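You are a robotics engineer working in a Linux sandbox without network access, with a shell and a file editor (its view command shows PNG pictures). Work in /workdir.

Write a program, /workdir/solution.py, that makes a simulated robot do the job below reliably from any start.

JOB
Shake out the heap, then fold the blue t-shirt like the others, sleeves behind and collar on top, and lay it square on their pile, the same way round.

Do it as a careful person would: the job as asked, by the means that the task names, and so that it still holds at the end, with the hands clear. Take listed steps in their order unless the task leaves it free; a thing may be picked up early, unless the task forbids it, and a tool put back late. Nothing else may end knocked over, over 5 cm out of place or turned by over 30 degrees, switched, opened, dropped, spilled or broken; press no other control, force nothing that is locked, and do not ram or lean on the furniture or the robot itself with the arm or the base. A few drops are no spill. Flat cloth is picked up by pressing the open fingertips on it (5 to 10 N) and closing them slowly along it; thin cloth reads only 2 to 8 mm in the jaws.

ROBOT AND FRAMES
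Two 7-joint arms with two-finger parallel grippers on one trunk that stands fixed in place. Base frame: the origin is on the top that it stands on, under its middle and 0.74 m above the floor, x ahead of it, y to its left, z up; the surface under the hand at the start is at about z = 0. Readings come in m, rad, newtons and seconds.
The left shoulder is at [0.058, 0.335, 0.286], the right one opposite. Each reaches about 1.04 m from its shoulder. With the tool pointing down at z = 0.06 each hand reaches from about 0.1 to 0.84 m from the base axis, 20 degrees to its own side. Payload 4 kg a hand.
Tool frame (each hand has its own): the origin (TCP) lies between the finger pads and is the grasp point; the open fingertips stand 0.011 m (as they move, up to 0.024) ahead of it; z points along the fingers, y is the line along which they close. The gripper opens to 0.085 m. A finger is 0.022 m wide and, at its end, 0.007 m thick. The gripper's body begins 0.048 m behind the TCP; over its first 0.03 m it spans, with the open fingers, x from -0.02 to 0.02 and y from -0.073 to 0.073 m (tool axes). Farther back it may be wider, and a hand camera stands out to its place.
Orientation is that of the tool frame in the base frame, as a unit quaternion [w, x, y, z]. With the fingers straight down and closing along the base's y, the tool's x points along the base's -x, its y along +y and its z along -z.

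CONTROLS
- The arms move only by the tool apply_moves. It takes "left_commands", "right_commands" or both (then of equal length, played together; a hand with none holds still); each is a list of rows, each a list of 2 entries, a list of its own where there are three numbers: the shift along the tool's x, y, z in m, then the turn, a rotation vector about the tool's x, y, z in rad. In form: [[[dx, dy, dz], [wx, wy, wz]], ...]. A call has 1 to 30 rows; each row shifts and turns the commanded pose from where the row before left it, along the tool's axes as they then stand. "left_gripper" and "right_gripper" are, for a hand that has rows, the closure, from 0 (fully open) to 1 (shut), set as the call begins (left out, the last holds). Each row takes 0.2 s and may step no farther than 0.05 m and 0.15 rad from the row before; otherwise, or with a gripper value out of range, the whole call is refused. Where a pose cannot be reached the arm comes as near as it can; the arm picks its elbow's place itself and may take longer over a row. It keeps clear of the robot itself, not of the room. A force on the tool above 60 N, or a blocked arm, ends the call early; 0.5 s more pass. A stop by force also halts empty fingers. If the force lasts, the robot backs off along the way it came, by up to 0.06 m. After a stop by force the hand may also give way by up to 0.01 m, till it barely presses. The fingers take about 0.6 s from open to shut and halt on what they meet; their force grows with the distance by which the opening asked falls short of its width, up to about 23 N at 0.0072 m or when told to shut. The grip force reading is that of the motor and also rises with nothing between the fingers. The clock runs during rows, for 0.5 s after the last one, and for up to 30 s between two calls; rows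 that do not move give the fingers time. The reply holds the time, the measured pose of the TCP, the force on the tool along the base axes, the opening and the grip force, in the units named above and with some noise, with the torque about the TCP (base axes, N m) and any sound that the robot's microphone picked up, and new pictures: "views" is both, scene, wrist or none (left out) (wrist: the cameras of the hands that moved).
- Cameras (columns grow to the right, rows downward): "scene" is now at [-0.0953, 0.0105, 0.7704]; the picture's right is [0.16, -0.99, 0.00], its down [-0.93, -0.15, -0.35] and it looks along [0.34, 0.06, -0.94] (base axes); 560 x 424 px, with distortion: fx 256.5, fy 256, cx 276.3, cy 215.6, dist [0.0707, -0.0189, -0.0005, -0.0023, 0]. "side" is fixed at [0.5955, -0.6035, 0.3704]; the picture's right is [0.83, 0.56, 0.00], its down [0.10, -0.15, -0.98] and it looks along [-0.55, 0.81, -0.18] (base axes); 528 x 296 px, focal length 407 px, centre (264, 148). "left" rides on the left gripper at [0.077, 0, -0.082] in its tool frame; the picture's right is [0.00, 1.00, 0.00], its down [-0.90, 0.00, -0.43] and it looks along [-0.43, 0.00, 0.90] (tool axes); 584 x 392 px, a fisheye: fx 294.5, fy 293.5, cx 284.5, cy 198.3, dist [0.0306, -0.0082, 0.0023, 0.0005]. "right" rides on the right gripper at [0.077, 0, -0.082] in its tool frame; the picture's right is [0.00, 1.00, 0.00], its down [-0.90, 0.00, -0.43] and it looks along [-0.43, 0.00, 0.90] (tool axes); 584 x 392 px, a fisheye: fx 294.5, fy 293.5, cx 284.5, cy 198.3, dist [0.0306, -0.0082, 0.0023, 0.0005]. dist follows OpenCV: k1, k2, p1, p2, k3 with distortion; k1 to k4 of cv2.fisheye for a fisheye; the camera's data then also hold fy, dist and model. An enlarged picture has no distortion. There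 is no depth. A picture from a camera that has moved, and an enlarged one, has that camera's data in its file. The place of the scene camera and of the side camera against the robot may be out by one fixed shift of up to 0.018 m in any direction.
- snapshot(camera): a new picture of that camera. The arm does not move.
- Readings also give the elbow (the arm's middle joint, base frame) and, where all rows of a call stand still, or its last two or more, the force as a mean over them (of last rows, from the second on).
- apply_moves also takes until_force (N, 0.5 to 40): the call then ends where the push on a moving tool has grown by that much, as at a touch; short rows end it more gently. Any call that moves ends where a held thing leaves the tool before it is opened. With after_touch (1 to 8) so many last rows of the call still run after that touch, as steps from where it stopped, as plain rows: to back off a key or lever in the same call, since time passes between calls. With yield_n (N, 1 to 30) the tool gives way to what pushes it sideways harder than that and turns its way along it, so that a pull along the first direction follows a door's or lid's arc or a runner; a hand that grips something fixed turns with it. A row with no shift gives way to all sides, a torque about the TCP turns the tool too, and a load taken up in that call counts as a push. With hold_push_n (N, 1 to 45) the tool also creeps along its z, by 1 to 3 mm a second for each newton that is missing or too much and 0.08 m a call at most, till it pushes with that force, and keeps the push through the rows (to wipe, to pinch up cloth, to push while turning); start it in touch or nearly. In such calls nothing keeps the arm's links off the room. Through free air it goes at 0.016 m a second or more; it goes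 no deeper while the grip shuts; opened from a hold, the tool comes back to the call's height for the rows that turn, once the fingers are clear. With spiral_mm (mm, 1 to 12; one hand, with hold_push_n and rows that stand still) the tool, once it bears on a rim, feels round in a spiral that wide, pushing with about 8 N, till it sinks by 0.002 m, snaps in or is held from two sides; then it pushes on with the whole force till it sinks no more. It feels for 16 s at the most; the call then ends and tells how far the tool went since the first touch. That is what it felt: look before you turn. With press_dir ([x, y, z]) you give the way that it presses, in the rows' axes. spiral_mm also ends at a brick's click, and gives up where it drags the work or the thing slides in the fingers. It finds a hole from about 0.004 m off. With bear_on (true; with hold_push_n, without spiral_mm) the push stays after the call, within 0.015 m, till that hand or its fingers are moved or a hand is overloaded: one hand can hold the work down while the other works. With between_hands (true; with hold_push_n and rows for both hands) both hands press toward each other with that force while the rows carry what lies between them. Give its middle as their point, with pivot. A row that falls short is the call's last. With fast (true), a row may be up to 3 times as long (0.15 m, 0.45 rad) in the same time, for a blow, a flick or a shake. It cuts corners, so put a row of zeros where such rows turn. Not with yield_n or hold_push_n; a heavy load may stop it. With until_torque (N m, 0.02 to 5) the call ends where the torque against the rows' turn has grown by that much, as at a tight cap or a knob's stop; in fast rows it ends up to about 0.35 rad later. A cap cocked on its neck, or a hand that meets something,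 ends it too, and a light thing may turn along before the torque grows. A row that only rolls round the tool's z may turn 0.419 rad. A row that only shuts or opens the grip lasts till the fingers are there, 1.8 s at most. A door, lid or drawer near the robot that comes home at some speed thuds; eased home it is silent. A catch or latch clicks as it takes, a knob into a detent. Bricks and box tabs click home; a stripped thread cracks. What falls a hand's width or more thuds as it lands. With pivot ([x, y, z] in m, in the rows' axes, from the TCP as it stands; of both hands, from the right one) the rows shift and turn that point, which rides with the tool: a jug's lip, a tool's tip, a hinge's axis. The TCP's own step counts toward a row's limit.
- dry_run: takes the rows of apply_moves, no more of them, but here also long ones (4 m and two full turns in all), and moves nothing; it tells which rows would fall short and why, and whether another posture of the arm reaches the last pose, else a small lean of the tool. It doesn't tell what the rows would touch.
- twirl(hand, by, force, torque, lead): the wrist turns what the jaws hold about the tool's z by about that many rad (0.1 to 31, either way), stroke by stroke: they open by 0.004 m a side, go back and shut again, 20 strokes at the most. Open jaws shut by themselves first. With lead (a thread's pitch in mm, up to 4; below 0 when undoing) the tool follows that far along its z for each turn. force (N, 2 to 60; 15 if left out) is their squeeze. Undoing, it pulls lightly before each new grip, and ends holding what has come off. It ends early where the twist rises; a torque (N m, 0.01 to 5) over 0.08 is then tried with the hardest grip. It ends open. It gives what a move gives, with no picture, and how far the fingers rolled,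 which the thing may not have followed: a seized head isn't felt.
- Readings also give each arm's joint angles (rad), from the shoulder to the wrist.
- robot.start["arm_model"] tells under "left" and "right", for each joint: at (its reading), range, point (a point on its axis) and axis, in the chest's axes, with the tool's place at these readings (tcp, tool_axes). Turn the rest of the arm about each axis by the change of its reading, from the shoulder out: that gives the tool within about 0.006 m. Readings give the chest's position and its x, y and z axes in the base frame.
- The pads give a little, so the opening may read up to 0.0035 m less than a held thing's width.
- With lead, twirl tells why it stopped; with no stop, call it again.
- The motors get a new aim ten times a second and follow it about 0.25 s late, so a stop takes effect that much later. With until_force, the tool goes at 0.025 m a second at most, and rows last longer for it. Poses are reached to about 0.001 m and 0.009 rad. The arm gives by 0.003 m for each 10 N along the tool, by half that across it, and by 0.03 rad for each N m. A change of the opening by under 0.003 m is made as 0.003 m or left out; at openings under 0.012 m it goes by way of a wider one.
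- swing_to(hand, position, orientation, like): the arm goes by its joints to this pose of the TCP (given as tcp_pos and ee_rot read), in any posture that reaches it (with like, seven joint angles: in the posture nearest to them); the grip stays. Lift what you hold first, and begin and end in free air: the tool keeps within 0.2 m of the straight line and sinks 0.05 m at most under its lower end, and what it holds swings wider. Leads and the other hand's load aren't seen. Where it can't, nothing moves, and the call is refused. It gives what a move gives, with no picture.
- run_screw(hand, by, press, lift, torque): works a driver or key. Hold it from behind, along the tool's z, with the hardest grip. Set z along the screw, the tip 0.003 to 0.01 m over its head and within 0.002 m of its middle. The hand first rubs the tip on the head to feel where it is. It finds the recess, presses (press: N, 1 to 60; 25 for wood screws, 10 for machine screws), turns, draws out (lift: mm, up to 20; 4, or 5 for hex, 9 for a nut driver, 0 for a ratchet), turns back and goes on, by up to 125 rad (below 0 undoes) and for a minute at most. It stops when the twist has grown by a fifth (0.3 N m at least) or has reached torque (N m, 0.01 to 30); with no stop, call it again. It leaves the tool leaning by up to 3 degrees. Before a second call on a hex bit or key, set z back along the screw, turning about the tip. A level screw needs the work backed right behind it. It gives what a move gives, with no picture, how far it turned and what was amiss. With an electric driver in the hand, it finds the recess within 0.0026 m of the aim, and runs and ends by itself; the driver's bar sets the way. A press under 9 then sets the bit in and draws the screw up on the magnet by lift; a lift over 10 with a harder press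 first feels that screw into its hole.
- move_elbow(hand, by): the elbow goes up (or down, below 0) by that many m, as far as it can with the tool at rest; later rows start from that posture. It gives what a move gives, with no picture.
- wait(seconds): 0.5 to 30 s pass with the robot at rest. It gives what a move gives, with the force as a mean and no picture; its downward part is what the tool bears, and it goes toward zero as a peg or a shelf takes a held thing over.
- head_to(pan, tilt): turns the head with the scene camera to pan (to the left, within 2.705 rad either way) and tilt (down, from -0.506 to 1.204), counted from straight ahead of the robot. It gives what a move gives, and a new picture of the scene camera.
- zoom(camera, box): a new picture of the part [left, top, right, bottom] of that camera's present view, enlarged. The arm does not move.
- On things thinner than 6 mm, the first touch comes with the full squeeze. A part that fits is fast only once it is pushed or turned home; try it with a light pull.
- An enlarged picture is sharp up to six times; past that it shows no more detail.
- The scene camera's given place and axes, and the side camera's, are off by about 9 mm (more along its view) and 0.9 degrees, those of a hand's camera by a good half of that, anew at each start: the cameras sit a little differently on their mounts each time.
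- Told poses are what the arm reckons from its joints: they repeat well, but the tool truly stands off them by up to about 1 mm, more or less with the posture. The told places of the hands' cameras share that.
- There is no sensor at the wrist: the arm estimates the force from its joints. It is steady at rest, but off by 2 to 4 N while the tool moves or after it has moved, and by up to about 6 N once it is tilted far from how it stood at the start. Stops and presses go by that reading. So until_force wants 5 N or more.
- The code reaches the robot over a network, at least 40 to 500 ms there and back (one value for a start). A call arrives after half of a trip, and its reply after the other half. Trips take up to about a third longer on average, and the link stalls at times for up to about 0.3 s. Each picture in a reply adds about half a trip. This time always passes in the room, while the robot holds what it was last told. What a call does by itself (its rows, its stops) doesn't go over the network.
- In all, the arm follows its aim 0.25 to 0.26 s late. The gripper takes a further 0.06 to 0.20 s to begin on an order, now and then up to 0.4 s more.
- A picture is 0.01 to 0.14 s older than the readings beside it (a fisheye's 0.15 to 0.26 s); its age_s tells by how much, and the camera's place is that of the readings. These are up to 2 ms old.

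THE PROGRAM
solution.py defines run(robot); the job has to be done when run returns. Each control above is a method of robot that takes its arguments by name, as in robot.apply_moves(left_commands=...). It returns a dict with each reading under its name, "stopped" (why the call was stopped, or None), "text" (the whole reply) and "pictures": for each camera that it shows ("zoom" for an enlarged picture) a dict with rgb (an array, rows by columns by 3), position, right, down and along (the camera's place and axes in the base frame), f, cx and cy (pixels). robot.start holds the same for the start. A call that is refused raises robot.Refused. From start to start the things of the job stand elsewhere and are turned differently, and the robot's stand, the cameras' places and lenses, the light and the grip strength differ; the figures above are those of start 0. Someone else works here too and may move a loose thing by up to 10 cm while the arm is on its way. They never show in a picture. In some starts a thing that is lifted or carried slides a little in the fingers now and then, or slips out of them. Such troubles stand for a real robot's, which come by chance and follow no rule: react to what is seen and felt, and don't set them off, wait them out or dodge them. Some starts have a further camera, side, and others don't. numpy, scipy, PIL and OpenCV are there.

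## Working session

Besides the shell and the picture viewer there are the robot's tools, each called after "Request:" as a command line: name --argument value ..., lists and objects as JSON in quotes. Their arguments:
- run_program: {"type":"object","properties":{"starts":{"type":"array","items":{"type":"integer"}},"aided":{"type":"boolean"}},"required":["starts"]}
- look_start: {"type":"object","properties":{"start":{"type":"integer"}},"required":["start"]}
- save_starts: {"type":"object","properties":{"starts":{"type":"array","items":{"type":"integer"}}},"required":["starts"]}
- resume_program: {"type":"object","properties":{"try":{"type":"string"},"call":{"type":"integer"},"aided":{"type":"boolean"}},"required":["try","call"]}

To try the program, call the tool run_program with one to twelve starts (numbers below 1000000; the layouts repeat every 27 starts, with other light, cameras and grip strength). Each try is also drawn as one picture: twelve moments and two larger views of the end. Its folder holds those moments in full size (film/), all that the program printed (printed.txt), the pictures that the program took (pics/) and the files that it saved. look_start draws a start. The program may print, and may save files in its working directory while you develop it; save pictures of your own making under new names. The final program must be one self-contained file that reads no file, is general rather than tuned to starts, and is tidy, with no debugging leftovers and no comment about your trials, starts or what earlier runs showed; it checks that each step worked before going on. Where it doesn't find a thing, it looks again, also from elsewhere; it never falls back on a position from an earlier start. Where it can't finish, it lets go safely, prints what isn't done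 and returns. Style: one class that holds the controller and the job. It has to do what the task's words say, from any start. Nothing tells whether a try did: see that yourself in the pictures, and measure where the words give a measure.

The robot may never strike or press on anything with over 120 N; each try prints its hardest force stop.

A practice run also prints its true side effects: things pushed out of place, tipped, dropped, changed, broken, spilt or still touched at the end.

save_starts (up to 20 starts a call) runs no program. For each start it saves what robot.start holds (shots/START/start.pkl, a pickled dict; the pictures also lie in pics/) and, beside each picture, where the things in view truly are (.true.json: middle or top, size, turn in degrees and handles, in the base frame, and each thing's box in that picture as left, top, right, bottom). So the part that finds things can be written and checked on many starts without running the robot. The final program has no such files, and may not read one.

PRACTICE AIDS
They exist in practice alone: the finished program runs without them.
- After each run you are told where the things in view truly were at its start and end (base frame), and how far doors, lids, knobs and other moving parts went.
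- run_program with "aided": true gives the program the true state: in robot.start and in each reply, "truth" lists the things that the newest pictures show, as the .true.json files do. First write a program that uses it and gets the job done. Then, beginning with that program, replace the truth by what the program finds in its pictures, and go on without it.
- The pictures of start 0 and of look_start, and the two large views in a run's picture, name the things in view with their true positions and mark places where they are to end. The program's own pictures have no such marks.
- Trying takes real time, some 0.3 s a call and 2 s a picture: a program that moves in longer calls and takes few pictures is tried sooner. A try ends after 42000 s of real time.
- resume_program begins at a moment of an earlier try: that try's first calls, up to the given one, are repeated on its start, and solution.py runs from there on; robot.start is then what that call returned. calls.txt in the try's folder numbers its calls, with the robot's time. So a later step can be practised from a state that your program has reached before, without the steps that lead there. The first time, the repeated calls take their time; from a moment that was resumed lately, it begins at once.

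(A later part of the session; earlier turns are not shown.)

```bash
cd /workdir/dev; cat x2.py; cat dbg.py; cat build.sh; cat load.py; cat mock2.py; cat looks.py; cat sheet.py; cat t_hem.py
```

```text
VARIANTS = [{}, dict(TUCK_LEAN=0.8, FOLD_LEAN=0.8), dict(TUCK_GAP=0.036, OVERSHOOT=0.025), {}, dict(TUCK_CLEAR=0.0, FOLD_GAP=0.055), dict(WIPE_RISE=0.016, FOLD_SWEEP=0)]
ORDER = [28, 29, 35, 30, 43, 34]


def trial(f, robot):
    V = VARIANTS[ORDER.index(f.st) if f.st in ORDER else f.st % 6]; vars(f).update(V); f.log(V)
    f.survey(); f.log('table', f.table, 'pile', f.pile)
    f.make_room(); f.log('basin', f.basin, f.thing('basin'), 'middle', f.middle, 'spots', [(round(float(r), 3), p.round(2).tolist(), round(np.degrees(a))) for r, p, a in f.flat_spots])
    story, ends, shakes = [], 0, 0
    try:
        for attempt in range(9):
            try:
                shirt = f.look(); misfit, frame = f.fit_front(shirt) if shirt.emblem is not None else (1, None)
                f.log('  FRONT %.4f' % misfit, frame); story.append('%.2f/%.0f' % (shirt.share, 1000 * min(misfit, 0.099)))
                if misfit < 0.008 and shakes:
                    f.heaped = False
                    f.log('  FLANKS', [f.flank(shirt, frame, s).round(3).tolist() for s in (1, -1)])
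                    if frame.spread: story.append('tuck'); f.tuck(shirt, frame, frame.spread[0]); continue
                    story.append('strip %s' % (2 * f.squared(shirt, frame.angle).half).round(3)); f.stack(shirt, frame); break
                shakes += 1
                if shakes == 5 or not f.heaped: return
                misfit, frame = f.fit_hem(shirt); f.log('  HEM %.4f' % misfit, frame)
                if misfit < 0.009: story.append('hem'); f.shake_by_hem(shirt, frame)
                else: story.append('ends'); ends += 1; f.shake_by_ends(shirt, [0, 0.7, -0.7, 0, 1][ends - 1])
            except Setback as e:
                story.append(str(e)[:30]); f.log('  SETBACK', e)
                if 'strip' in story[-2]: return
                f.park()
        shirt = f.look(f.pile_view, 0.05); sq = f.squared(shirt, f.pile.angle)
        story.append('on pile %s off %s turn %.2f' % ((2 * sq.half).round(3), local(f.pile, sq.centre).round(3), sq.angle - f.pile.angle))
    finally:
        print(story); f.log(story)
        f.park(); f.restore_basin()


import os, sys, time, pickle


class Dev(ShirtFolder):
    def __init__(self, robot):
        super().__init__(robot)
        self.st = int(os.environ.get('ST') or os.getcwd().split('start')[-1].split('_')[0])
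        self.n, self.t0, self.truth = 0, time.time(), robot.start.get('truth') or []
        self.logf = open(os.environ.get('LOG', 'log.txt'), 'w'); self.k = 0; self.out = os.environ.get('OUT', '')

    def log(self, *a):
        print(*a, file=self.logf, flush=True)

    def thing(self, word):
        return next((t for t in self.truth if word in t['name']), None)

    def call(self, control, **kw):
        t = time.time(); self.n += 1
        try:
            out = super().call(control, **kw)
        except self.robot.Refused as e:
            self.log(self.n, control, 'REFUSED', e); raise
        rows = max([len(v) for k, v in kw.items() if k.endswith('commands')] or [0])
        who = '<'.join([f.name for f in __import__('traceback').extract_stack()[-2::-1] if f.name not in ('move', 'travel', 'call')][:3])
        self.log('%d %s[%s] %s clock %s real %.0f/%.0f %s' % (self.n, control, rows or '', who, out.get('clock'), time.time() - t, time.time() - self.t0, 'STOP ' + out['stopped'] if out.get('stopped') else ''))
        if 'left_tcp_pos' in out and control in ('apply_moves', 'swing_to'):
            for h in HANDS:
                if h + '_commands' in kw or kw.get('hand') == h:
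                    w = self.here(h)
                    self.log('    ', h[0], 'tip', w[:3].round(4).tolist(), 'yaw/lean', w[3:6].round(2).tolist(), 'F', out[h + '_force'], 'gap', out[h + '_finger_gap'], out[h + '_finger_force'], np.round(out[h + '_joint angles'], 1).tolist())
        for l in out['text'].split('\n'):
            if not l.startswith(('clock', 'left_', 'right_', 'chest', 'head pan', 'left joints', 'right joints', 'taken')) and 'cy of its own' not in l and l != out.get('stopped'): self.log('     |', l)
        if out.get('truth'):
            self.truth = [t for t in self.truth if t['name'] not in [u['name'] for u in out['truth']]] + out['truth']
            t = self.thing('blue t')
            line = str((t['own_corners'], t['neck'], t['lies_open'], t['top_z'])) if t else ''
            if line != getattr(self, 'tline', ''): self.log('     T', line)
            self.tline = line
        return out

    def explain(self, plan):
        T = plan.terms ** 2; n = (T.shape[1] - 22) // len(plan.hands); o = {}
        for i, h in enumerate(plan.hands):
            t = T[:, i * n:(i + 1) * n]; k = 0
            for name, m in (('pos', 3), ('lean', 3), ('yaw', 1), ('lev', 1), ('roll', 2), ('lim', 7), ('sing', 2), ('floor', 18), ('steep', 1), ('body', 18), ('self', 10)):
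                v = t[:, k:k + m].sum(1); k += m
                if v.sum() > 4: o[h[0] + name] = '%d@%d' % (v.sum(), np.searchsorted(plan.keys, v.argmax()))
        v = T[:, -22:].sum(1)
        if v.sum() > 3: o['arms'] = '%d@%d' % (v.sum(), np.searchsorted(plan.keys, v.argmax()))
        o['smooth'] = round(plan.cost - T.sum()); return o

    def easiest(self, drafts, things):
        t = time.time(); plan = super().easiest(drafts, things)
        self.log('  PLAN cost %.0f strain %.1f handicap %.0f' % (plan.cost, plan.strain, plan.handicap), sys._getframe(1).f_code.co_name, 'of', len(drafts), '%.1fs' % (time.time() - t), self.explain(plan))
        return plan

    def follow(self, plan, first, last, **options):
        who = sys._getframe(1).f_code.co_name
        if who in ('tuck', 'stack', 'lay_out') and 'views' not in options: options['views'] = 'both'
        if who == 'stack' and options.get('step') == 0.025: super().follow(plan, first, first + 1, **options); super().follow(plan, first + 1, first + 4, **options); first += 4
        if who == 'let_go' and 'gap' in options and sys._getframe(2).f_code.co_name != 'lay_out': options['views'] = 'wrist'
        reply = super().follow(plan, first, last, **options)
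        miss = max(length(self.pose(h)[0] - a.tcp[plan.keys[last]]) for h, a in plan.arms.items())
        drift = max(np.abs(self.joints(h) - a.joints[plan.keys[last]]).max() for h, a in plan.arms.items())
        if miss > 0.005 or drift > 0.35: self.log('  MISS %.3f drift %.2f' % (miss, drift), {h: a.joints[plan.keys[last]].round(1).tolist() for h, a in plan.arms.items()})
        return reply

    def look(self, *a, **k):
        shirt = super().look(*a, **k); self.k += 1
        self.log('  LOOK', self.k, 'share %.2f' % shirt.share, 'emblem', shirt.emblem, self.thing('blue t'))
        self.save()
        pickle.dump(dict(picture=shirt.picture, overview=shirt.overview, rim=shirt.rim, mount=self.mount, table=self.table, pile=self.pile, basin=self.basin, truth=self.truth, n=self.n), open(self.out + 'look%02d.pkl' % self.k, 'wb'))
        return shirt

    def save(self):
        pickle.dump({k: v for k, v in vars(self).items() if k not in ('robot', 'logf', 'state', 'truth')}, open(self.out + 'self.pkl', 'wb'))


def run(robot):
    f = Dev(robot)
    try:
        trial(f, robot)
    except Exception as e:
        import traceback; f.log(traceback.format_exc()); print('ERR', repr(e)[:150], traceback.extract_tb(e.__traceback__)[-1].lineno)
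    print('real', round(time.time() - f.t0), 'clock', f.state['clock'])
#!/bin/bash
cd /workdir/dev; cat src/[a-f]_*.py > /workdir/solution.py
for n in "$@"; do cat $n >> /workdir/solution.py; done
import sys,time,pickle,json,os; sys.path.insert(0,'/workdir/dev')
PARTS=[n for n in ('a_head','b_motion','c_see','d_room','e_cloth','f_job') if os.path.exists('/workdir/dev/src/'+n+'.py')]
SRC=''.join(open('/workdir/dev/src/'+n+'.py').read() for n in PARTS)
exec(compile(SRC,'sol','exec'))
from layouts import layout
def pic(path,cam=None):
    p=json.load(open(path+'.json')); p['rgb']=cv2.imread(path+'.png')[:,:,::-1].copy(); p['camera']=cam or {'zoom':'scene'}.get(path.split('_')[-1],path.split('_')[-1]); return p
def folder(st=1):
    class R: start=pickle.load(open(f'/workdir/shots/{st%27}/start.pkl','rb'))
    return ShirtFolder(R)
def show(im): return np.clip(np.transpose(im,(1,0,2))[::-1,::-1,::-1],0,255).astype(np.uint8).copy()
import glob,ast
def pics(run):
    return [n[:-4] for n in sorted(glob.glob(f'/workdir/runs/{run}/pics/*.png')) if not os.path.basename(n).startswith('000')]
def survey7(st):
    N=pics(f'007_start{st}'); Z=[n for n in N if n.endswith('zoom')]; S=[n for n in N if n.endswith('scene')]; W=[n for n in N if n.endswith(('left','right'))]
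    before=lambda z: [s for s in S if s<z][-1]
    PT=[ast.literal_eval(l[3:]) for l in open(f'/workdir/runs/007_start{st}/log.txt') if l.startswith('PT')][-1]
    B=[ast.literal_eval(l[2:]) for l in open(f'/workdir/runs/007_start{st}/log.txt') if l.startswith('B ')]
    return SimpleNamespace(front=pic(before(Z[0])),zf=pic(Z[0]),back=pic(before(Z[1])),zb=pic(Z[1]),wr=[pic(w) for w in W[:4]],aside=pic(before(Z[2])),za=pic(Z[2]),hover=[pic(W[4]),pic(W[-1])],pw=pic(W[5]),PT=PT,Ba=B[3])
import pickle, json, sys, os, glob, numpy as np, cv2, time
from mock0 import *
from layouts import layout
PILES={8:(-0.116,0.479,56),10:(-0.129,0.444,45),11:(-0.231,0.361,11),12:(-0.093,0.446,45),14:(-0.148,0.414,78),15:(-0.124,0.427,46),17:(-0.093,0.193,39),18:(-0.155,0.251,52),20:(-0.166,0.408,56),21:(-0.091,0.483,66),22:(-0.202,0.333,36),1:(-0.128,0.451,43),4:(-0.103,0.446,16),0:(-0.156,0.427,14),2:(-0.12,0.454,40),3:(-0.17,0.233,60),5:(-0.187,0.243,29),6:(-0.262,0.166,42),7:(-0.113,0.171,22),9:(-0.131,0.165,80),13:(-0.251,0.255,25),16:(-0.189,0.276,52),19:(-0.229,0.112,113),24:(-0.096,0.179,24),25:(-0.171,0.402,73)}
def rd(b):
    p={k:np.array(v) if isinstance(v,list) else v for k,v in json.load(open(b+'.json')).items()}; p['rgb']=cv2.imread(b+'.png')[:,:,::-1].copy(); return p
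class M(Mock):
    """pictures of run 007 where there are any"""
    def __init__(s,st):
        super().__init__(st); s.pan=0; s.gap={h:0.085 for h in s.arm}; s.w={h:0 for h in s.arm}
        N=[n[:-4] for n in sorted(glob.glob(f'/workdir/runs/007_start{st if st in (27,34,36,127,52,33) else 27}/pics/*.png')) if '/000' not in n]
        Z=[n for n in N if n.endswith('zoom')]; S=[n for n in N if n.endswith('scene')]; bef=lambda z:[x for x in S if x<z][-1]
        s.P=dict(front=rd(bef(Z[0])),zf=rd(Z[0]),back=rd(bef(Z[1])),zb=rd(Z[1]),**{h:[rd(n) for n in N if n.endswith(h)][:2] for h in s.arm})
    def rep(s,txt=''):
        o=super().rep(txt)
        for h in s.arm: o[h+'_finger_gap']=max(s.gap[h],0.004)
        o['pictures']={'scene':s.P['back' if s.pan else 'front']}; return o
    def apply_moves(s,**kw):
        for h in s.arm:
            if h+'_gripper' in kw: assert 0<=kw[h+'_gripper']<=1,kw[h+'_gripper']; s.gap[h]=0.085*(1-kw[h+'_gripper'])
        json.dumps(kw)
        if 'until_force' in kw:
            for h in s.arm:
                if h+'_commands' in kw: r=kw[h+'_commands']; kw[h+'_commands']=r[:max(len(r)-(5 if len(r)>14 else 11),1)]
        return super().apply_moves(**kw)
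    def head_to(s,pan,tilt): s.pan=pan; return s.rep()
    def dry_run(s,**k): return dict(text='every row is in reach')
    def snapshot(s,camera):
        if camera=='scene': return dict(text='clock',pictures=s.rep()['pictures'])
        s.w[camera]+=1; return dict(text='clock',pictures={camera:s.P[camera][(s.w[camera]-1)%2]})
    def zoom(s,camera,box): json.dumps(box); return dict(text='clock',pictures={'zoom':s.P['zb' if s.pan else 'zf']})
def main(st):
    ns={}; exec(compile(open('/workdir/solution.py').read(),'/workdir/solution.py','exec'),ns); globals().update({k:v for k,v in ns.items() if k in ('box','placed','OUTLINE','local','unit','length','bearing','lifted','HANDS','CELL','BASIN_HALF')})
    Dev=ns['Dev']; real=st in (27,34,36,127,52,33); L=layout(st)
    class D(Dev):
        poly=None; bee=None
        def synth(s,poly,pic):
            pic=dict(pic,camera='scene'); pic['rgb']=np.full_like(pic['rgb'],150); cv2.fillPoly(pic['rgb'],[(s.project(pic,lifted(poly,0.003))*16).astype(np.int32)],(50,110,150),cv2.LINE_AA,4)
            if s.bee is not None: cv2.fillPoly(pic['rgb'],[(s.project(pic,lifted(s.bee+0.025*unit(np.arange(0,6.2,0.3)),0.003))*16).astype(np.int32)],(220,180,30),cv2.LINE_AA,4)
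            return pic
        def show(s,poly):
            s.poly=poly
            for k,q in (('front','front'),('zf','front'),('back','back'),('zb','back')): s.robot.P[k]=s.synth(poly,s.robot.P[q])
        def survey(s):
            if real: return super().survey()
            s.park(); s.table=box(*L['table']); x,y,a=PILES.get(st%27,(L['table'][0][0]-0.22,L['table'][0][1]+0.27,10+st*37%90)); s.pile=box((x,y),np.radians(a),(0.11,0.089),0.04); s.pile_view=dict(pan=2,tilt=1.2)
            s.show(L['heap']+ns['turned'](unit(np.arange(0,6.28,0.2))*[0.078,0.115],L['table'][1]+np.pi/4))
        def find_basin(s,*a): return super().find_basin(*a) if real else (1,box(*L['basin'],0.085))
        def close_ups(s,*a):
            p=super().close_ups(*a); return p if s.poly is None else []
        def print_shows(s): super().print_shows(); return bool(int(os.environ.get('FACE',st%2)))
        def let_go(s,plan,*args):
            a,b=(s.here(h) for h in HANDS); super().let_go(plan,*args)
            if sys._getframe(1).f_code.co_name!='lay_out': return
            d=bearing(a[:2]-b[:2])+np.pi/2; back=plan.arms['left'].tcp[plan.keys[3]][:2]-a[:2]
            fr=box((a[:2]+b[:2])/2,ns['wrap'](d if unit(d)@back>0 else d+np.pi),(0,0)); s.log('  LAID %.2f %.2f %.0f'%(*fr.centre,np.degrees(fr.angle))); s.lays=getattr(s,'lays',0)+1
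            h=np.array([[-0.02,0.22],[0.03,0.22],[0.07,0.155],[0.29,0.152]])
            s.bee=placed(fr,(0.28,0)) if s.lays>1 else None
            s.show(placed(fr,np.vstack([h,h[::-1]*(1,-1)]) if s.lays==1 else OUTLINE-(0.02,0)))
        def tuck(s,shirt,frame,side):
            super().tuck(shirt,frame,side); p=local(frame,ns['along_edges'](s.poly,200)); p[:,1]=side*np.minimum(side*p[:,1],0.0915); s.show(placed(frame,p))
        def stack(s,shirt,packet):
            super().stack(shirt,packet); s.bee=None; s.show(ns['box_corners'](s.pile))
    ns["Dev"]=D
    os.environ['ST']=str(st); os.environ['LOG']='/tmp/mock%s.txt'%st; os.environ['OUT']='/tmp/m_'; ns['run'](M(st))
if __name__=='__main__':
    for st in sys.argv[1:]: main(int(st))
from load import *
def sheet(run,sts,out='/tmp/a.png',sel=None,cell=0.002,half=0.27):
    rows=[]
    for st in sts:
        f=folder(st); ims=[]
        N=sorted(glob.glob(f'/workdir/runs/{run}_start{st}/look*.pkl'))
        for n in (N if sel is None else N[sel]):
            d=pickle.load(open(n,'rb')); f.mount=d['mount']; c=(d['rim'].min(0)+d['rim'].max(0))/2
            col,s,pl=f.top_view(d['picture'],box(c,0,(half,half)),cell,0.05 if c[0]<0.05 else 0.004); im=show(col*s[...,None]+128*~s[...,None])
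            cv2.putText(im,f'{st}/{n[-6:-4]}',(3,14),0,0.5,(0,0,255),1); ims.append(im)
        rows.append(np.hstack(ims))
    w=max(r.shape[1] for r in rows); cv2.imwrite(out,np.vstack([np.pad(r,((0,0),(0,w-r.shape[1]),(0,0))) for r in rows]))
if __name__=='__main__':
    sheet(sys.argv[1],[int(a) for a in sys.argv[2].split(',')],sel=eval(sys.argv[3]) if len(sys.argv)>3 else None,cell=float(sys.argv[4]) if len(sys.argv)>4 else 0.002,half=float(sys.argv[5]) if len(sys.argv)>5 else 0.27)
import sys,cv2,numpy as np,glob
def sheet(paths,out='/tmp/a.png',cols=3,w=520):
    ims=[]
    for p in paths:
        im=cv2.imread(p); im=cv2.resize(im,(w,int(w*0.72)),interpolation=cv2.INTER_AREA); cv2.putText(im,p.split('/')[-3][-7:]+'/'+p.split('/')[-1][:-4],(3,14),0,0.5,(0,0,255),1); ims.append(im)
    while len(ims)%cols: ims.append(ims[0]*0)
    cv2.imwrite(out,np.vstack([np.hstack(ims[i:i+cols]) for i in range(0,len(ims),cols)]))
if __name__=='__main__':
    run=sys.argv[1]; sheet([f'/workdir/runs/{run}/pics/{n}.png' for n in sys.argv[2].split(',')],cols=int(sys.argv[3]) if len(sys.argv)>3 else 3,w=int(sys.argv[4]) if len(sys.argv)>4 else 520)
from load import *
def look(run,st,k):
    f=folder(st); d=pickle.load(open(f'/workdir/runs/{run}_start{st}/look{k:02d}.pkl','rb'))
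    f.mount,f.table,f.pile,f.basin=d['mount'],d['table'],d['pile'],d['basin']
    sh=f.find_shirt([d['picture']]); sh.picture=d['picture']; sh.truth=next(t for t in d['truth'] if 'blue' in t['name']); return f,sh
def view(f,sh,cell=0.0013,half=0.28,h=0.004):
    c=(sh.rim.min(0)+sh.rim.max(0))/2; col,s,pl=f.top_view(sh.picture,box(c,0,(half,half)),cell,h); im=show(col*s[...,None]+128*~s[...,None])
    px=lambda p:np.round(((c+half-np.asarray(p)[...,:2])/cell)[...,::-1]).astype(np.int32)
    return im,px
if __name__=='__main__':
    ims=[]
    for st,k in ((35,2),(43,2),(34,2),(35,3),(43,3),(34,3)):
        f,sh=look('010',st,k); m,fr=f.fit_hem(sh); im,px=view(f,sh)
        cv2.polylines(im,[px(sh.rim)],True,(0,255,0),1); cv2.polylines(im,[px(placed(fr,OUTLINE))],True,(0,0,255),1)
        for p in sh.truth['own_corners'][:2]: cv2.circle(im,px(p).tolist(),4,(255,0,255),-1)
        cv2.putText(im,'%d %.4f'%(st,m),(3,14),0,0.5,(0,0,255),1); ims.append(im)
    cv2.imwrite('/tmp/a.png',np.vstack([np.hstack(ims[:3]),np.hstack(ims[3:])]))
```

```bash
cd /workdir/dev; python3 looks.py 010 35,30,43,34 "slice(1,None)" 0.0022 0.27; cp /tmp/a.png /tmp/looks010.png; python3 t_hem.py; cp /tmp/a.png /tmp/hem010.png; ls ../runs
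```

```text
003_start1
004_start0
004_start13
004_start16
004_start19
004_start2
004_start24
004_start25
004_start3
004_start5
004_start6
004_start7
004_start9
005_start1
005_start100
005_start19
005_start4
005_start46
005_start73
007_start127
007_start27
007_start33
007_start34
007_start36
007_start52
008_start28
008_start31
008_start32
008_start43
008_start46
008_start51
009_start10
009_start11
009_start12
009_start14
009_start15
009_start17
009_start18
009_start20
009_start21
009_start22
009_start4
009_start8
010_start28
010_start29
010_start30
010_start34
010_start35
010_start43
```

View /tmp/looks010.png

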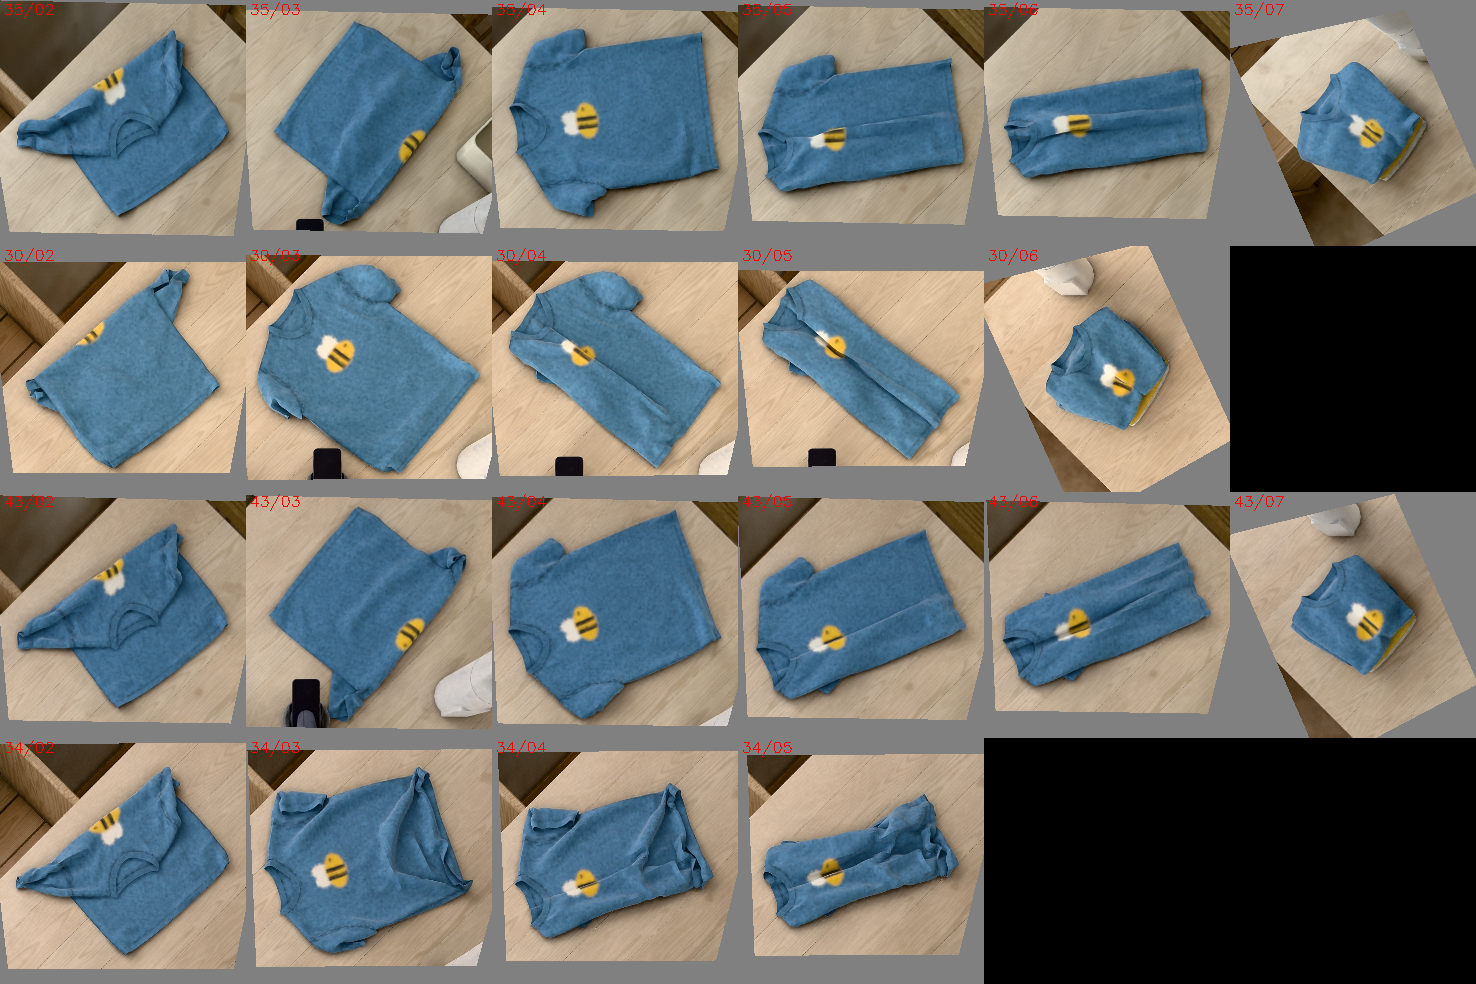

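View /tmp/hem010.png

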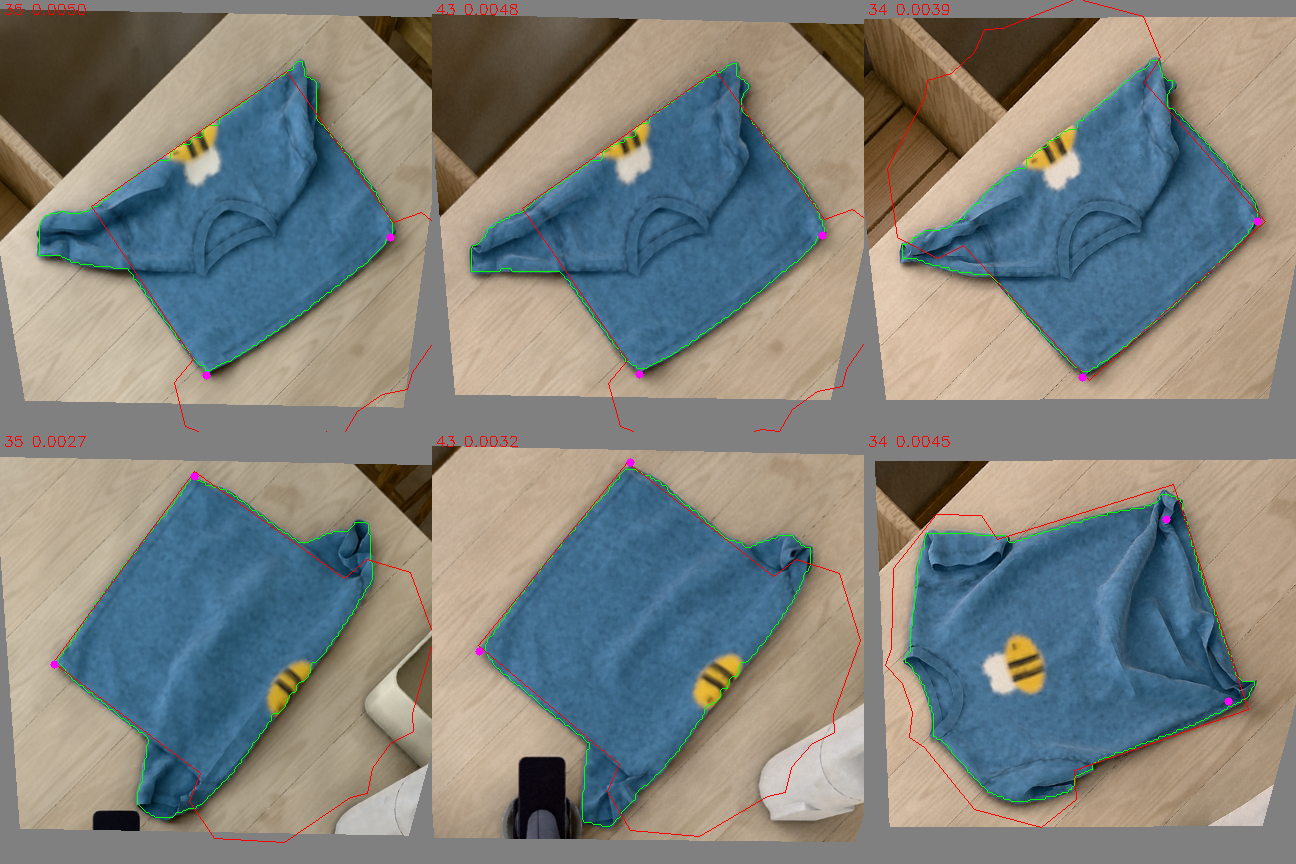

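```bash
cd /workdir/runs; for s in 35 30 43 34; do echo == $s; grep -A2 -E "apply_moves\[.*(pinch<)" 010_start$s/log.txt | grep -v "^--" | grep -v "follow<" | awk '{print}' | cut -c1-125 | grep -B1 -A1 -E "gap 0.00[0-9]" | grep -v "^--" | head -24; done; grep LOOK 010_start35/log.txt | tail -2
```

```text
== 35
47 apply_moves[1] pinch<hang_up<shake_by_ends clock 140.1 real 114/715 
     l tip [0.2337, 0.1286, 0.0031] yaw/lean [4.72, 0.0, -0.07] F [0.1, 1.3, 7.3] gap 0.0048 26.3 [1.0, 0.6, 0.1, 2.4, -0.0, 
     r tip [0.2352, -0.0702, 0.0051] yaw/lean [1.58, -0.0, 0.07] F [-2.4, 2.1, 6.9] gap 0.0064 16.3 [1.1, 0.6, 0.1, 2.2, -0.0
61 apply_moves[3] pinch<hang_up<shake_by_hem clock 186.2 real 38/1493 
62 apply_moves[1] pinch<hang_up<shake_by_hem clock 191.9 real 209/1703 
     l tip [0.4516, 0.2302, 0.0029] yaw/lean [3.68, 0.06, 0.03] F [-1.4, 0.8, 7.3] gap 0.0069 3.4 [0.2, 0.7, -0.0, 1.9, -0.0,
     r tip [0.632, -0.0652, 0.0071] yaw/lean [3.69, 0.0, 0.0] F [-1.2, 1.0, 7.2] gap 0.0037 25.6 [0.4, 1.0, -0.0, 1.1, 0.0, 1
78 apply_moves[3] pinch<hang_up<shake_by_hem clock 234.0 real 28/2477 
79 apply_moves[1] pinch<hang_up<shake_by_hem clock 235.9 real 55/2533 
     l tip [0.2922, 0.0496, 0.0016] yaw/lean [4.09, 0.01, 0.02] F [-0.2, -1.2, 6.7] gap 0.0023 20.3 [0.9, 0.6, 0.0, 2.1, -0.1
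     r tip [0.5059, -0.1007, 0.0029] yaw/lean [4.09, 0.03, 0.04] F [-1.5, 1.8, 7.0] gap 0.0037 26.0 [0.4, 0.8, -0.1, 1.6, 0.1
95 apply_moves[3] pinch<tuck<trial clock 283.2 real 20/3114 
96 apply_moves[4] pinch<tuck<trial clock 284.7 real 27/3140 
     l tip [0.2781, 0.1166, 0.0025] yaw/lean [1.72, 0.02, -0.08] F [-2.4, -0.3, 9.4] gap 0.006 2.6 [0.8, 0.6, -0.0, 2.2, 0.1,
     r tip [0.3357, -0.2534, 0.0029] yaw/lean [4.87, 0.0, -0.01] F [0.6, 1.9, 4.8] gap 0.0039 7.7 [0.2, 0.6, -0.1, 2.4, 0.1, 
108 apply_moves[3] pinch<tuck<trial clock 310.4 real 19/3392 
109 apply_moves[3] pinch<tuck<trial clock 311.7 real 28/3420 
     l tip [0.4391, 0.1361, 0.0018] yaw/lean [1.73, 0.0, -0.01] F [0.2, -0.4, 5.6] gap 0.0032 17.9 [0.4, 0.7, -0.1, 1.9, 0.1,
     r tip [0.4978, -0.2333, 0.0025] yaw/lean [4.87, -0.01, -0.01] F [0.6, -0.1, 6.7] gap 0.0037 14.4 [0.1, 0.7, -0.1, 1.9, 0
121 apply_moves[3] pinch<stack<trial clock 345.7 real 45/3891 
122 apply_moves[4] pinch<stack<trial clock 347.7 real 81/3972 
     l tip [0.3222, -0.0498, 0.0035] yaw/lean [0.16, -0.15, -0.02] F [0.0, -1.1, 8.3] gap 0.0044 8.8 [1.2, 0.7, 0.3, 1.9, -0.
     r tip [0.4601, -0.0244, 0.0041] yaw/lean [6.44, 0.11, 0.02] F [0.8, 0.4, 9.5] gap 0.0071 11.1 [0.5, 0.9, -0.3, 1.5, 0.2,
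== 30
47 apply_moves[1] pinch<hang_up<shake_by_ends clock 128.9 real 279/857 
     l tip [0.196, -0.0399, 0.0046] yaw/lean [4.7, 0.0, 0.13] F [0.3, -1.2, 7.2] gap 0.0059 16.0 [1.1, 0.6, -0.1, 2.2, -0.0, 
     r tip [0.1931, -0.2359, 0.0066] yaw/lean [1.52, 0.02, 0.4] F [-0.4, 1.3, 6.7] gap 0.0041 34.8 [1.2, 0.6, 0.2, 2.5, 0.2, 
61 apply_moves[3] pinch<hang_up<shake_by_hem clock 180.4 real 34/1771 
62 apply_moves[1] pinch<hang_up<shake_by_hem clock 182.2 real 69/1840 
     l tip [0.1664, -0.0283, 0.0029] yaw/lean [0.64, 0.01, 0.01] F [1.3, -1.2, 8.3] gap 0.0037 35.0 [1.2, 0.6, -0.1, 2.1, 0.1
     r tip [0.3226, -0.2381, 0.0032] yaw/lean [3.78, 0.1, 0.08] F [-0.6, 2.0, 7.9] gap 0.0022 34.1 [0.4, 0.6, -0.0, 2.3, 0.1,
78 apply_moves[3] pinch<tuck<trial clock 227.7 real 22/2455 
79 apply_moves[3] pinch<tuck<trial clock 229.4 real 43/2498 
     l tip [0.3128, 0.1135, 0.0027] yaw/lean [0.91, 0.01, 0.02] F [-1.2, 0.8, 5.7] gap 0.0022 8.9 [0.6, 0.6, -0.1, 2.2, 0.1, 
     r tip [0.0882, -0.1774, 0.0055] yaw/lean [4.07, 0.2, 0.26] F [-0.2, 2.7, 4.5] gap 0.0033 33.4 [1.0, 0.6, -0.3, 2.5, 0.2,
91 apply_moves[3] pinch<tuck<trial clock 258.2 real 22/2768 
92 apply_moves[3] pinch<tuck<trial clock 259.9 real 63/2831 
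     l tip [0.4529, 0.0138, 0.0027] yaw/lean [0.9, 0.0, 0.01] F [0.2, -1.2, 5.3] gap 0.0033 34.9 [0.6, 0.8, -0.1, 1.6, 0.1, 0
     r tip [0.2161, -0.2855, 0.0058] yaw/lean [4.03, 0.2, 0.26] F [2.6, -0.3, 2.9] gap 0.0019 35.7 [0.6, 0.6, 0.1, 2.5, 0.2, 
104 apply_moves[3] pinch<stack<trial clock 295.7 real 23/3237 
105 apply_moves[4] pinch<stack<trial clock 297.7 real 43/3280 
     l tip [0.2357, -0.0172, 0.0037] yaw/lean [2.49, -0.07, 0.05] F [-0.7, -0.4, 4.6] gap 0.0022 7.7 [1.2, 0.6, 0.1, 2.1, -0.
     r tip [0.3428, -0.1009, 0.0042] yaw/lean [2.48, 0.11, -0.09] F [-2.0, 0.1, 8.9] gap 0.0044 9.0 [0.5, 0.6, -0.1, 2.1, -0.
== 43
47 apply_moves[1] pinch<hang_up<shake_by_ends clock 125.0 real 64/629 
     l tip [0.1996, 0.0236, 0.0023] yaw/lean [4.69, -0.0, -0.04] F [0.3, -1.3, 8.0] gap 0.0035 40.6 [1.2, 0.6, 0.0, 2.2, -0.0
     r tip [0.1964, -0.1748, 0.0071] yaw/lean [1.56, 0.0, 0.2] F [-1.1, 0.7, 6.4] gap 0.0056 41.0 [1.1, 0.5, 0.1, 2.5, 0.1, 0
61 apply_moves[3] pinch<hang_up<shake_by_hem clock 167.0 real 35/1502 
62 apply_moves[1] pinch<hang_up<shake_by_hem clock 168.6 real 60/1562 
     l tip [0.3946, 0.1034, 0.0042] yaw/lean [3.72, 0.05, 0.04] F [-0.4, -0.2, 6.1] gap 0.0032 33.2 [0.5, 0.7, -0.0, 2.0, -0.
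     r tip [0.5894, -0.1891, 0.0075] yaw/lean [3.72, 0.03, 0.01] F [-1.7, 0.6, 8.7] gap 0.0032 41.2 [0.2, 0.9, -0.0, 1.4, 0.1
78 apply_moves[3] pinch<hang_up<shake_by_hem clock 218.7 real 19/2408 
79 apply_moves[1] pinch<hang_up<shake_by_hem clock 220.4 real 47/2455 
     l tip [0.236, 0.0488, 0.0024] yaw/lean [0.91, 0.0, 0.0] F [-0.3, -0.9, 5.4] gap 0.0019 40.4 [1.0, 0.6, -0.0, 2.2, 0.0, 0
     r tip [0.4477, -0.1125, 0.0029] yaw/lean [4.05, 0.04, 0.05] F [0.7, 0.8, 5.8] gap 0.0035 41.3 [0.5, 0.8, -0.1, 1.8, 0.1,
95 apply_moves[3] pinch<tuck<trial clock 264.2 real 21/3138 
96 apply_moves[3] pinch<tuck<trial clock 265.4 real 25/3163 
     l tip [0.2199, -0.0012, 0.0026] yaw/lean [1.96, 0.02, -0.06] F [-4.1, 1.3, 8.3] gap 0.0051 3.5 [1.0, 0.7, -0.1, 2.0, 0.2
     r tip [0.3625, -0.34, 0.0028] yaw/lean [1.97, 0.03, -0.05] F [-2.1, -1.7, 5.3] gap 0.0032 41.0 [-0.2, 0.6, -0.1, 2.3, -0
108 apply_moves[3] pinch<tuck<trial clock 289.6 real 23/3393 
109 apply_moves[3] pinch<tuck<trial clock 291.2 real 39/3432 
     l tip [0.3698, 0.0641, 0.0026] yaw/lean [1.99, 0.01, -0.04] F [0.3, -0.5, 8.2] gap 0.004 9.0 [0.7, 0.7, -0.1, 1.9, 0.1, 
     r tip [0.5228, -0.2845, 0.0024] yaw/lean [1.99, 0.01, -0.02] F [3.9, 1.1, 7.5] gap 0.0019 35.6 [0.1, 0.8, 0.0, 1.8, -0.1
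121 apply_moves[3] pinch<stack<trial clock 324.9 real 39/3792 
122 apply_moves[5] pinch<stack<trial clock 326.4 real 61/3853 
     l tip [0.2937, -0.1423, 0.0039] yaw/lean [0.4, -0.07, -0.02] F [1.9, -2.8, 5.5] gap 0.0072 8.3 [1.3, 0.8, 0.2, 1.6, -0.2
     r tip [0.4228, -0.0845, 0.0027] yaw/lean [3.53, 0.09, 0.04] F [2.4, -3.6, 9.8] gap 0.004 13.8 [0.5, 0.8, -0.2, 1.8, 0.1,
== 34
47 apply_moves[1] pinch<hang_up<shake_by_ends clock 126.7 real 267/826 
     l tip [0.2733, -0.1231, 0.0034] yaw/lean [4.69, 0.0, 0.14] F [1.7, 0.5, 8.0] gap 0.0044 19.5 [1.1, 0.7, -0.0, 1.8, -0.1,
     r tip [0.2658, -0.3166, 0.0091] yaw/lean [1.46, 0.05, 0.39] F [-2.7, -1.7, 8.7] gap 0.0081 8.3 [0.9, 0.6, 0.4, 2.5, 0.2,
61 apply_moves[3] pinch<hang_up<shake_by_hem clock 178.7 real 27/1636 
62 apply_moves[1] pinch<hang_up<shake_by_hem clock 180.2 real 39/1675 
     l tip [0.201, -0.0835, 0.0026] yaw/lean [0.71, 0.0, 0.01] F [1.4, 0.8, 8.2] gap 0.0029 14.4 [1.2, 0.7, -0.0, 1.9, 0.0, 0
     r tip [0.3763, -0.2876, 0.0033] yaw/lean [3.86, 0.06, 0.06] F [-0.1, -0.5, 7.1] gap 0.0023 20.2 [0.2, 0.6, -0.0, 2.2, 0.
78 apply_moves[3] pinch<tuck<trial clock 225.9 real 21/2329 
79 apply_moves[3] pinch<tuck<trial clock 227.5 real 34/2363 
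     l tip [0.231, -0.0447, 0.0028] yaw/lean [1.91, 0.01, -0.05] F [-1.6, 0.1, 5.5] gap 0.0047 3.0 [1.1, 0.7, -0.1, 1.9, 0.1,
     r tip [0.3464, -0.3696, 0.0041] yaw/lean [1.91, 0.03, -0.08] F [-2.9, -2.2, 6.4] gap 0.0036 6.3 [-0.3, 0.6, -0.1, 2.3, -
91 apply_moves[3] pinch<tuck<trial clock 251.6 real 34/2624 
92 apply_moves[3] pinch<tuck<trial clock 253.3 real 43/2666 
     l tip [0.3994, 0.0078, 0.0027] yaw/lean [1.89, 0.01, -0.03] F [2.6, 0.5, 5.2] gap 0.0021 14.1 [0.7, 0.8, -0.1, 1.7, 0.2,
     r tip [0.5109, -0.3192, 0.0052] yaw/lean [1.89, 0.0, -0.03] F [-0.2, 0.0, 5.3] gap 0.0029 14.2 [0.0, 0.7, 0.0, 1.8, -0.0
  LOOK 6 share 0.55 emblem [0.39164452 0.00750623] {'name': 'blue t-shirt', 'centre': [0.386, -0.038, 0.009], 'corners': [[0.51, -0.253, 0.013], [0.444, 0.152, 0.008], [0.276, 0.13, 0.017], [0.334, -0.271, 0.005]], 'top_z': 0.035, 'own_corners': [[0.389, -0.26, 0.002], [0.476, -0.258, 0.012], [0.387, 0.063, 0.001], [0.336, 0.063, 0.001]], 'lies_open': 0.52, 'neck': [0.357, 0.159, 0.01]}
  LOOK 7 share 0.33 emblem [-0.17827035  0.48701038] {'name': 'blue t-shirt', 'centre': [-0.148, 0.466, 0.055], 'corners': [[-0.124, 0.329, 0.059], [-0.003, 0.475, 0.058], [-0.215, 0.601, 0.041], [-0.267, 0.426, 0.066]], 'top_z': 0.08, 'own_corners': [[-0.185, 0.594, 0.031], [-0.029, 0.489, 0.044], [-0.112, 0.491, 0.047], [-0.139, 0.548, 0.048]], 'lies_open': 0.32, 'neck': [-0.076, 0.555, 0.043]}
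```

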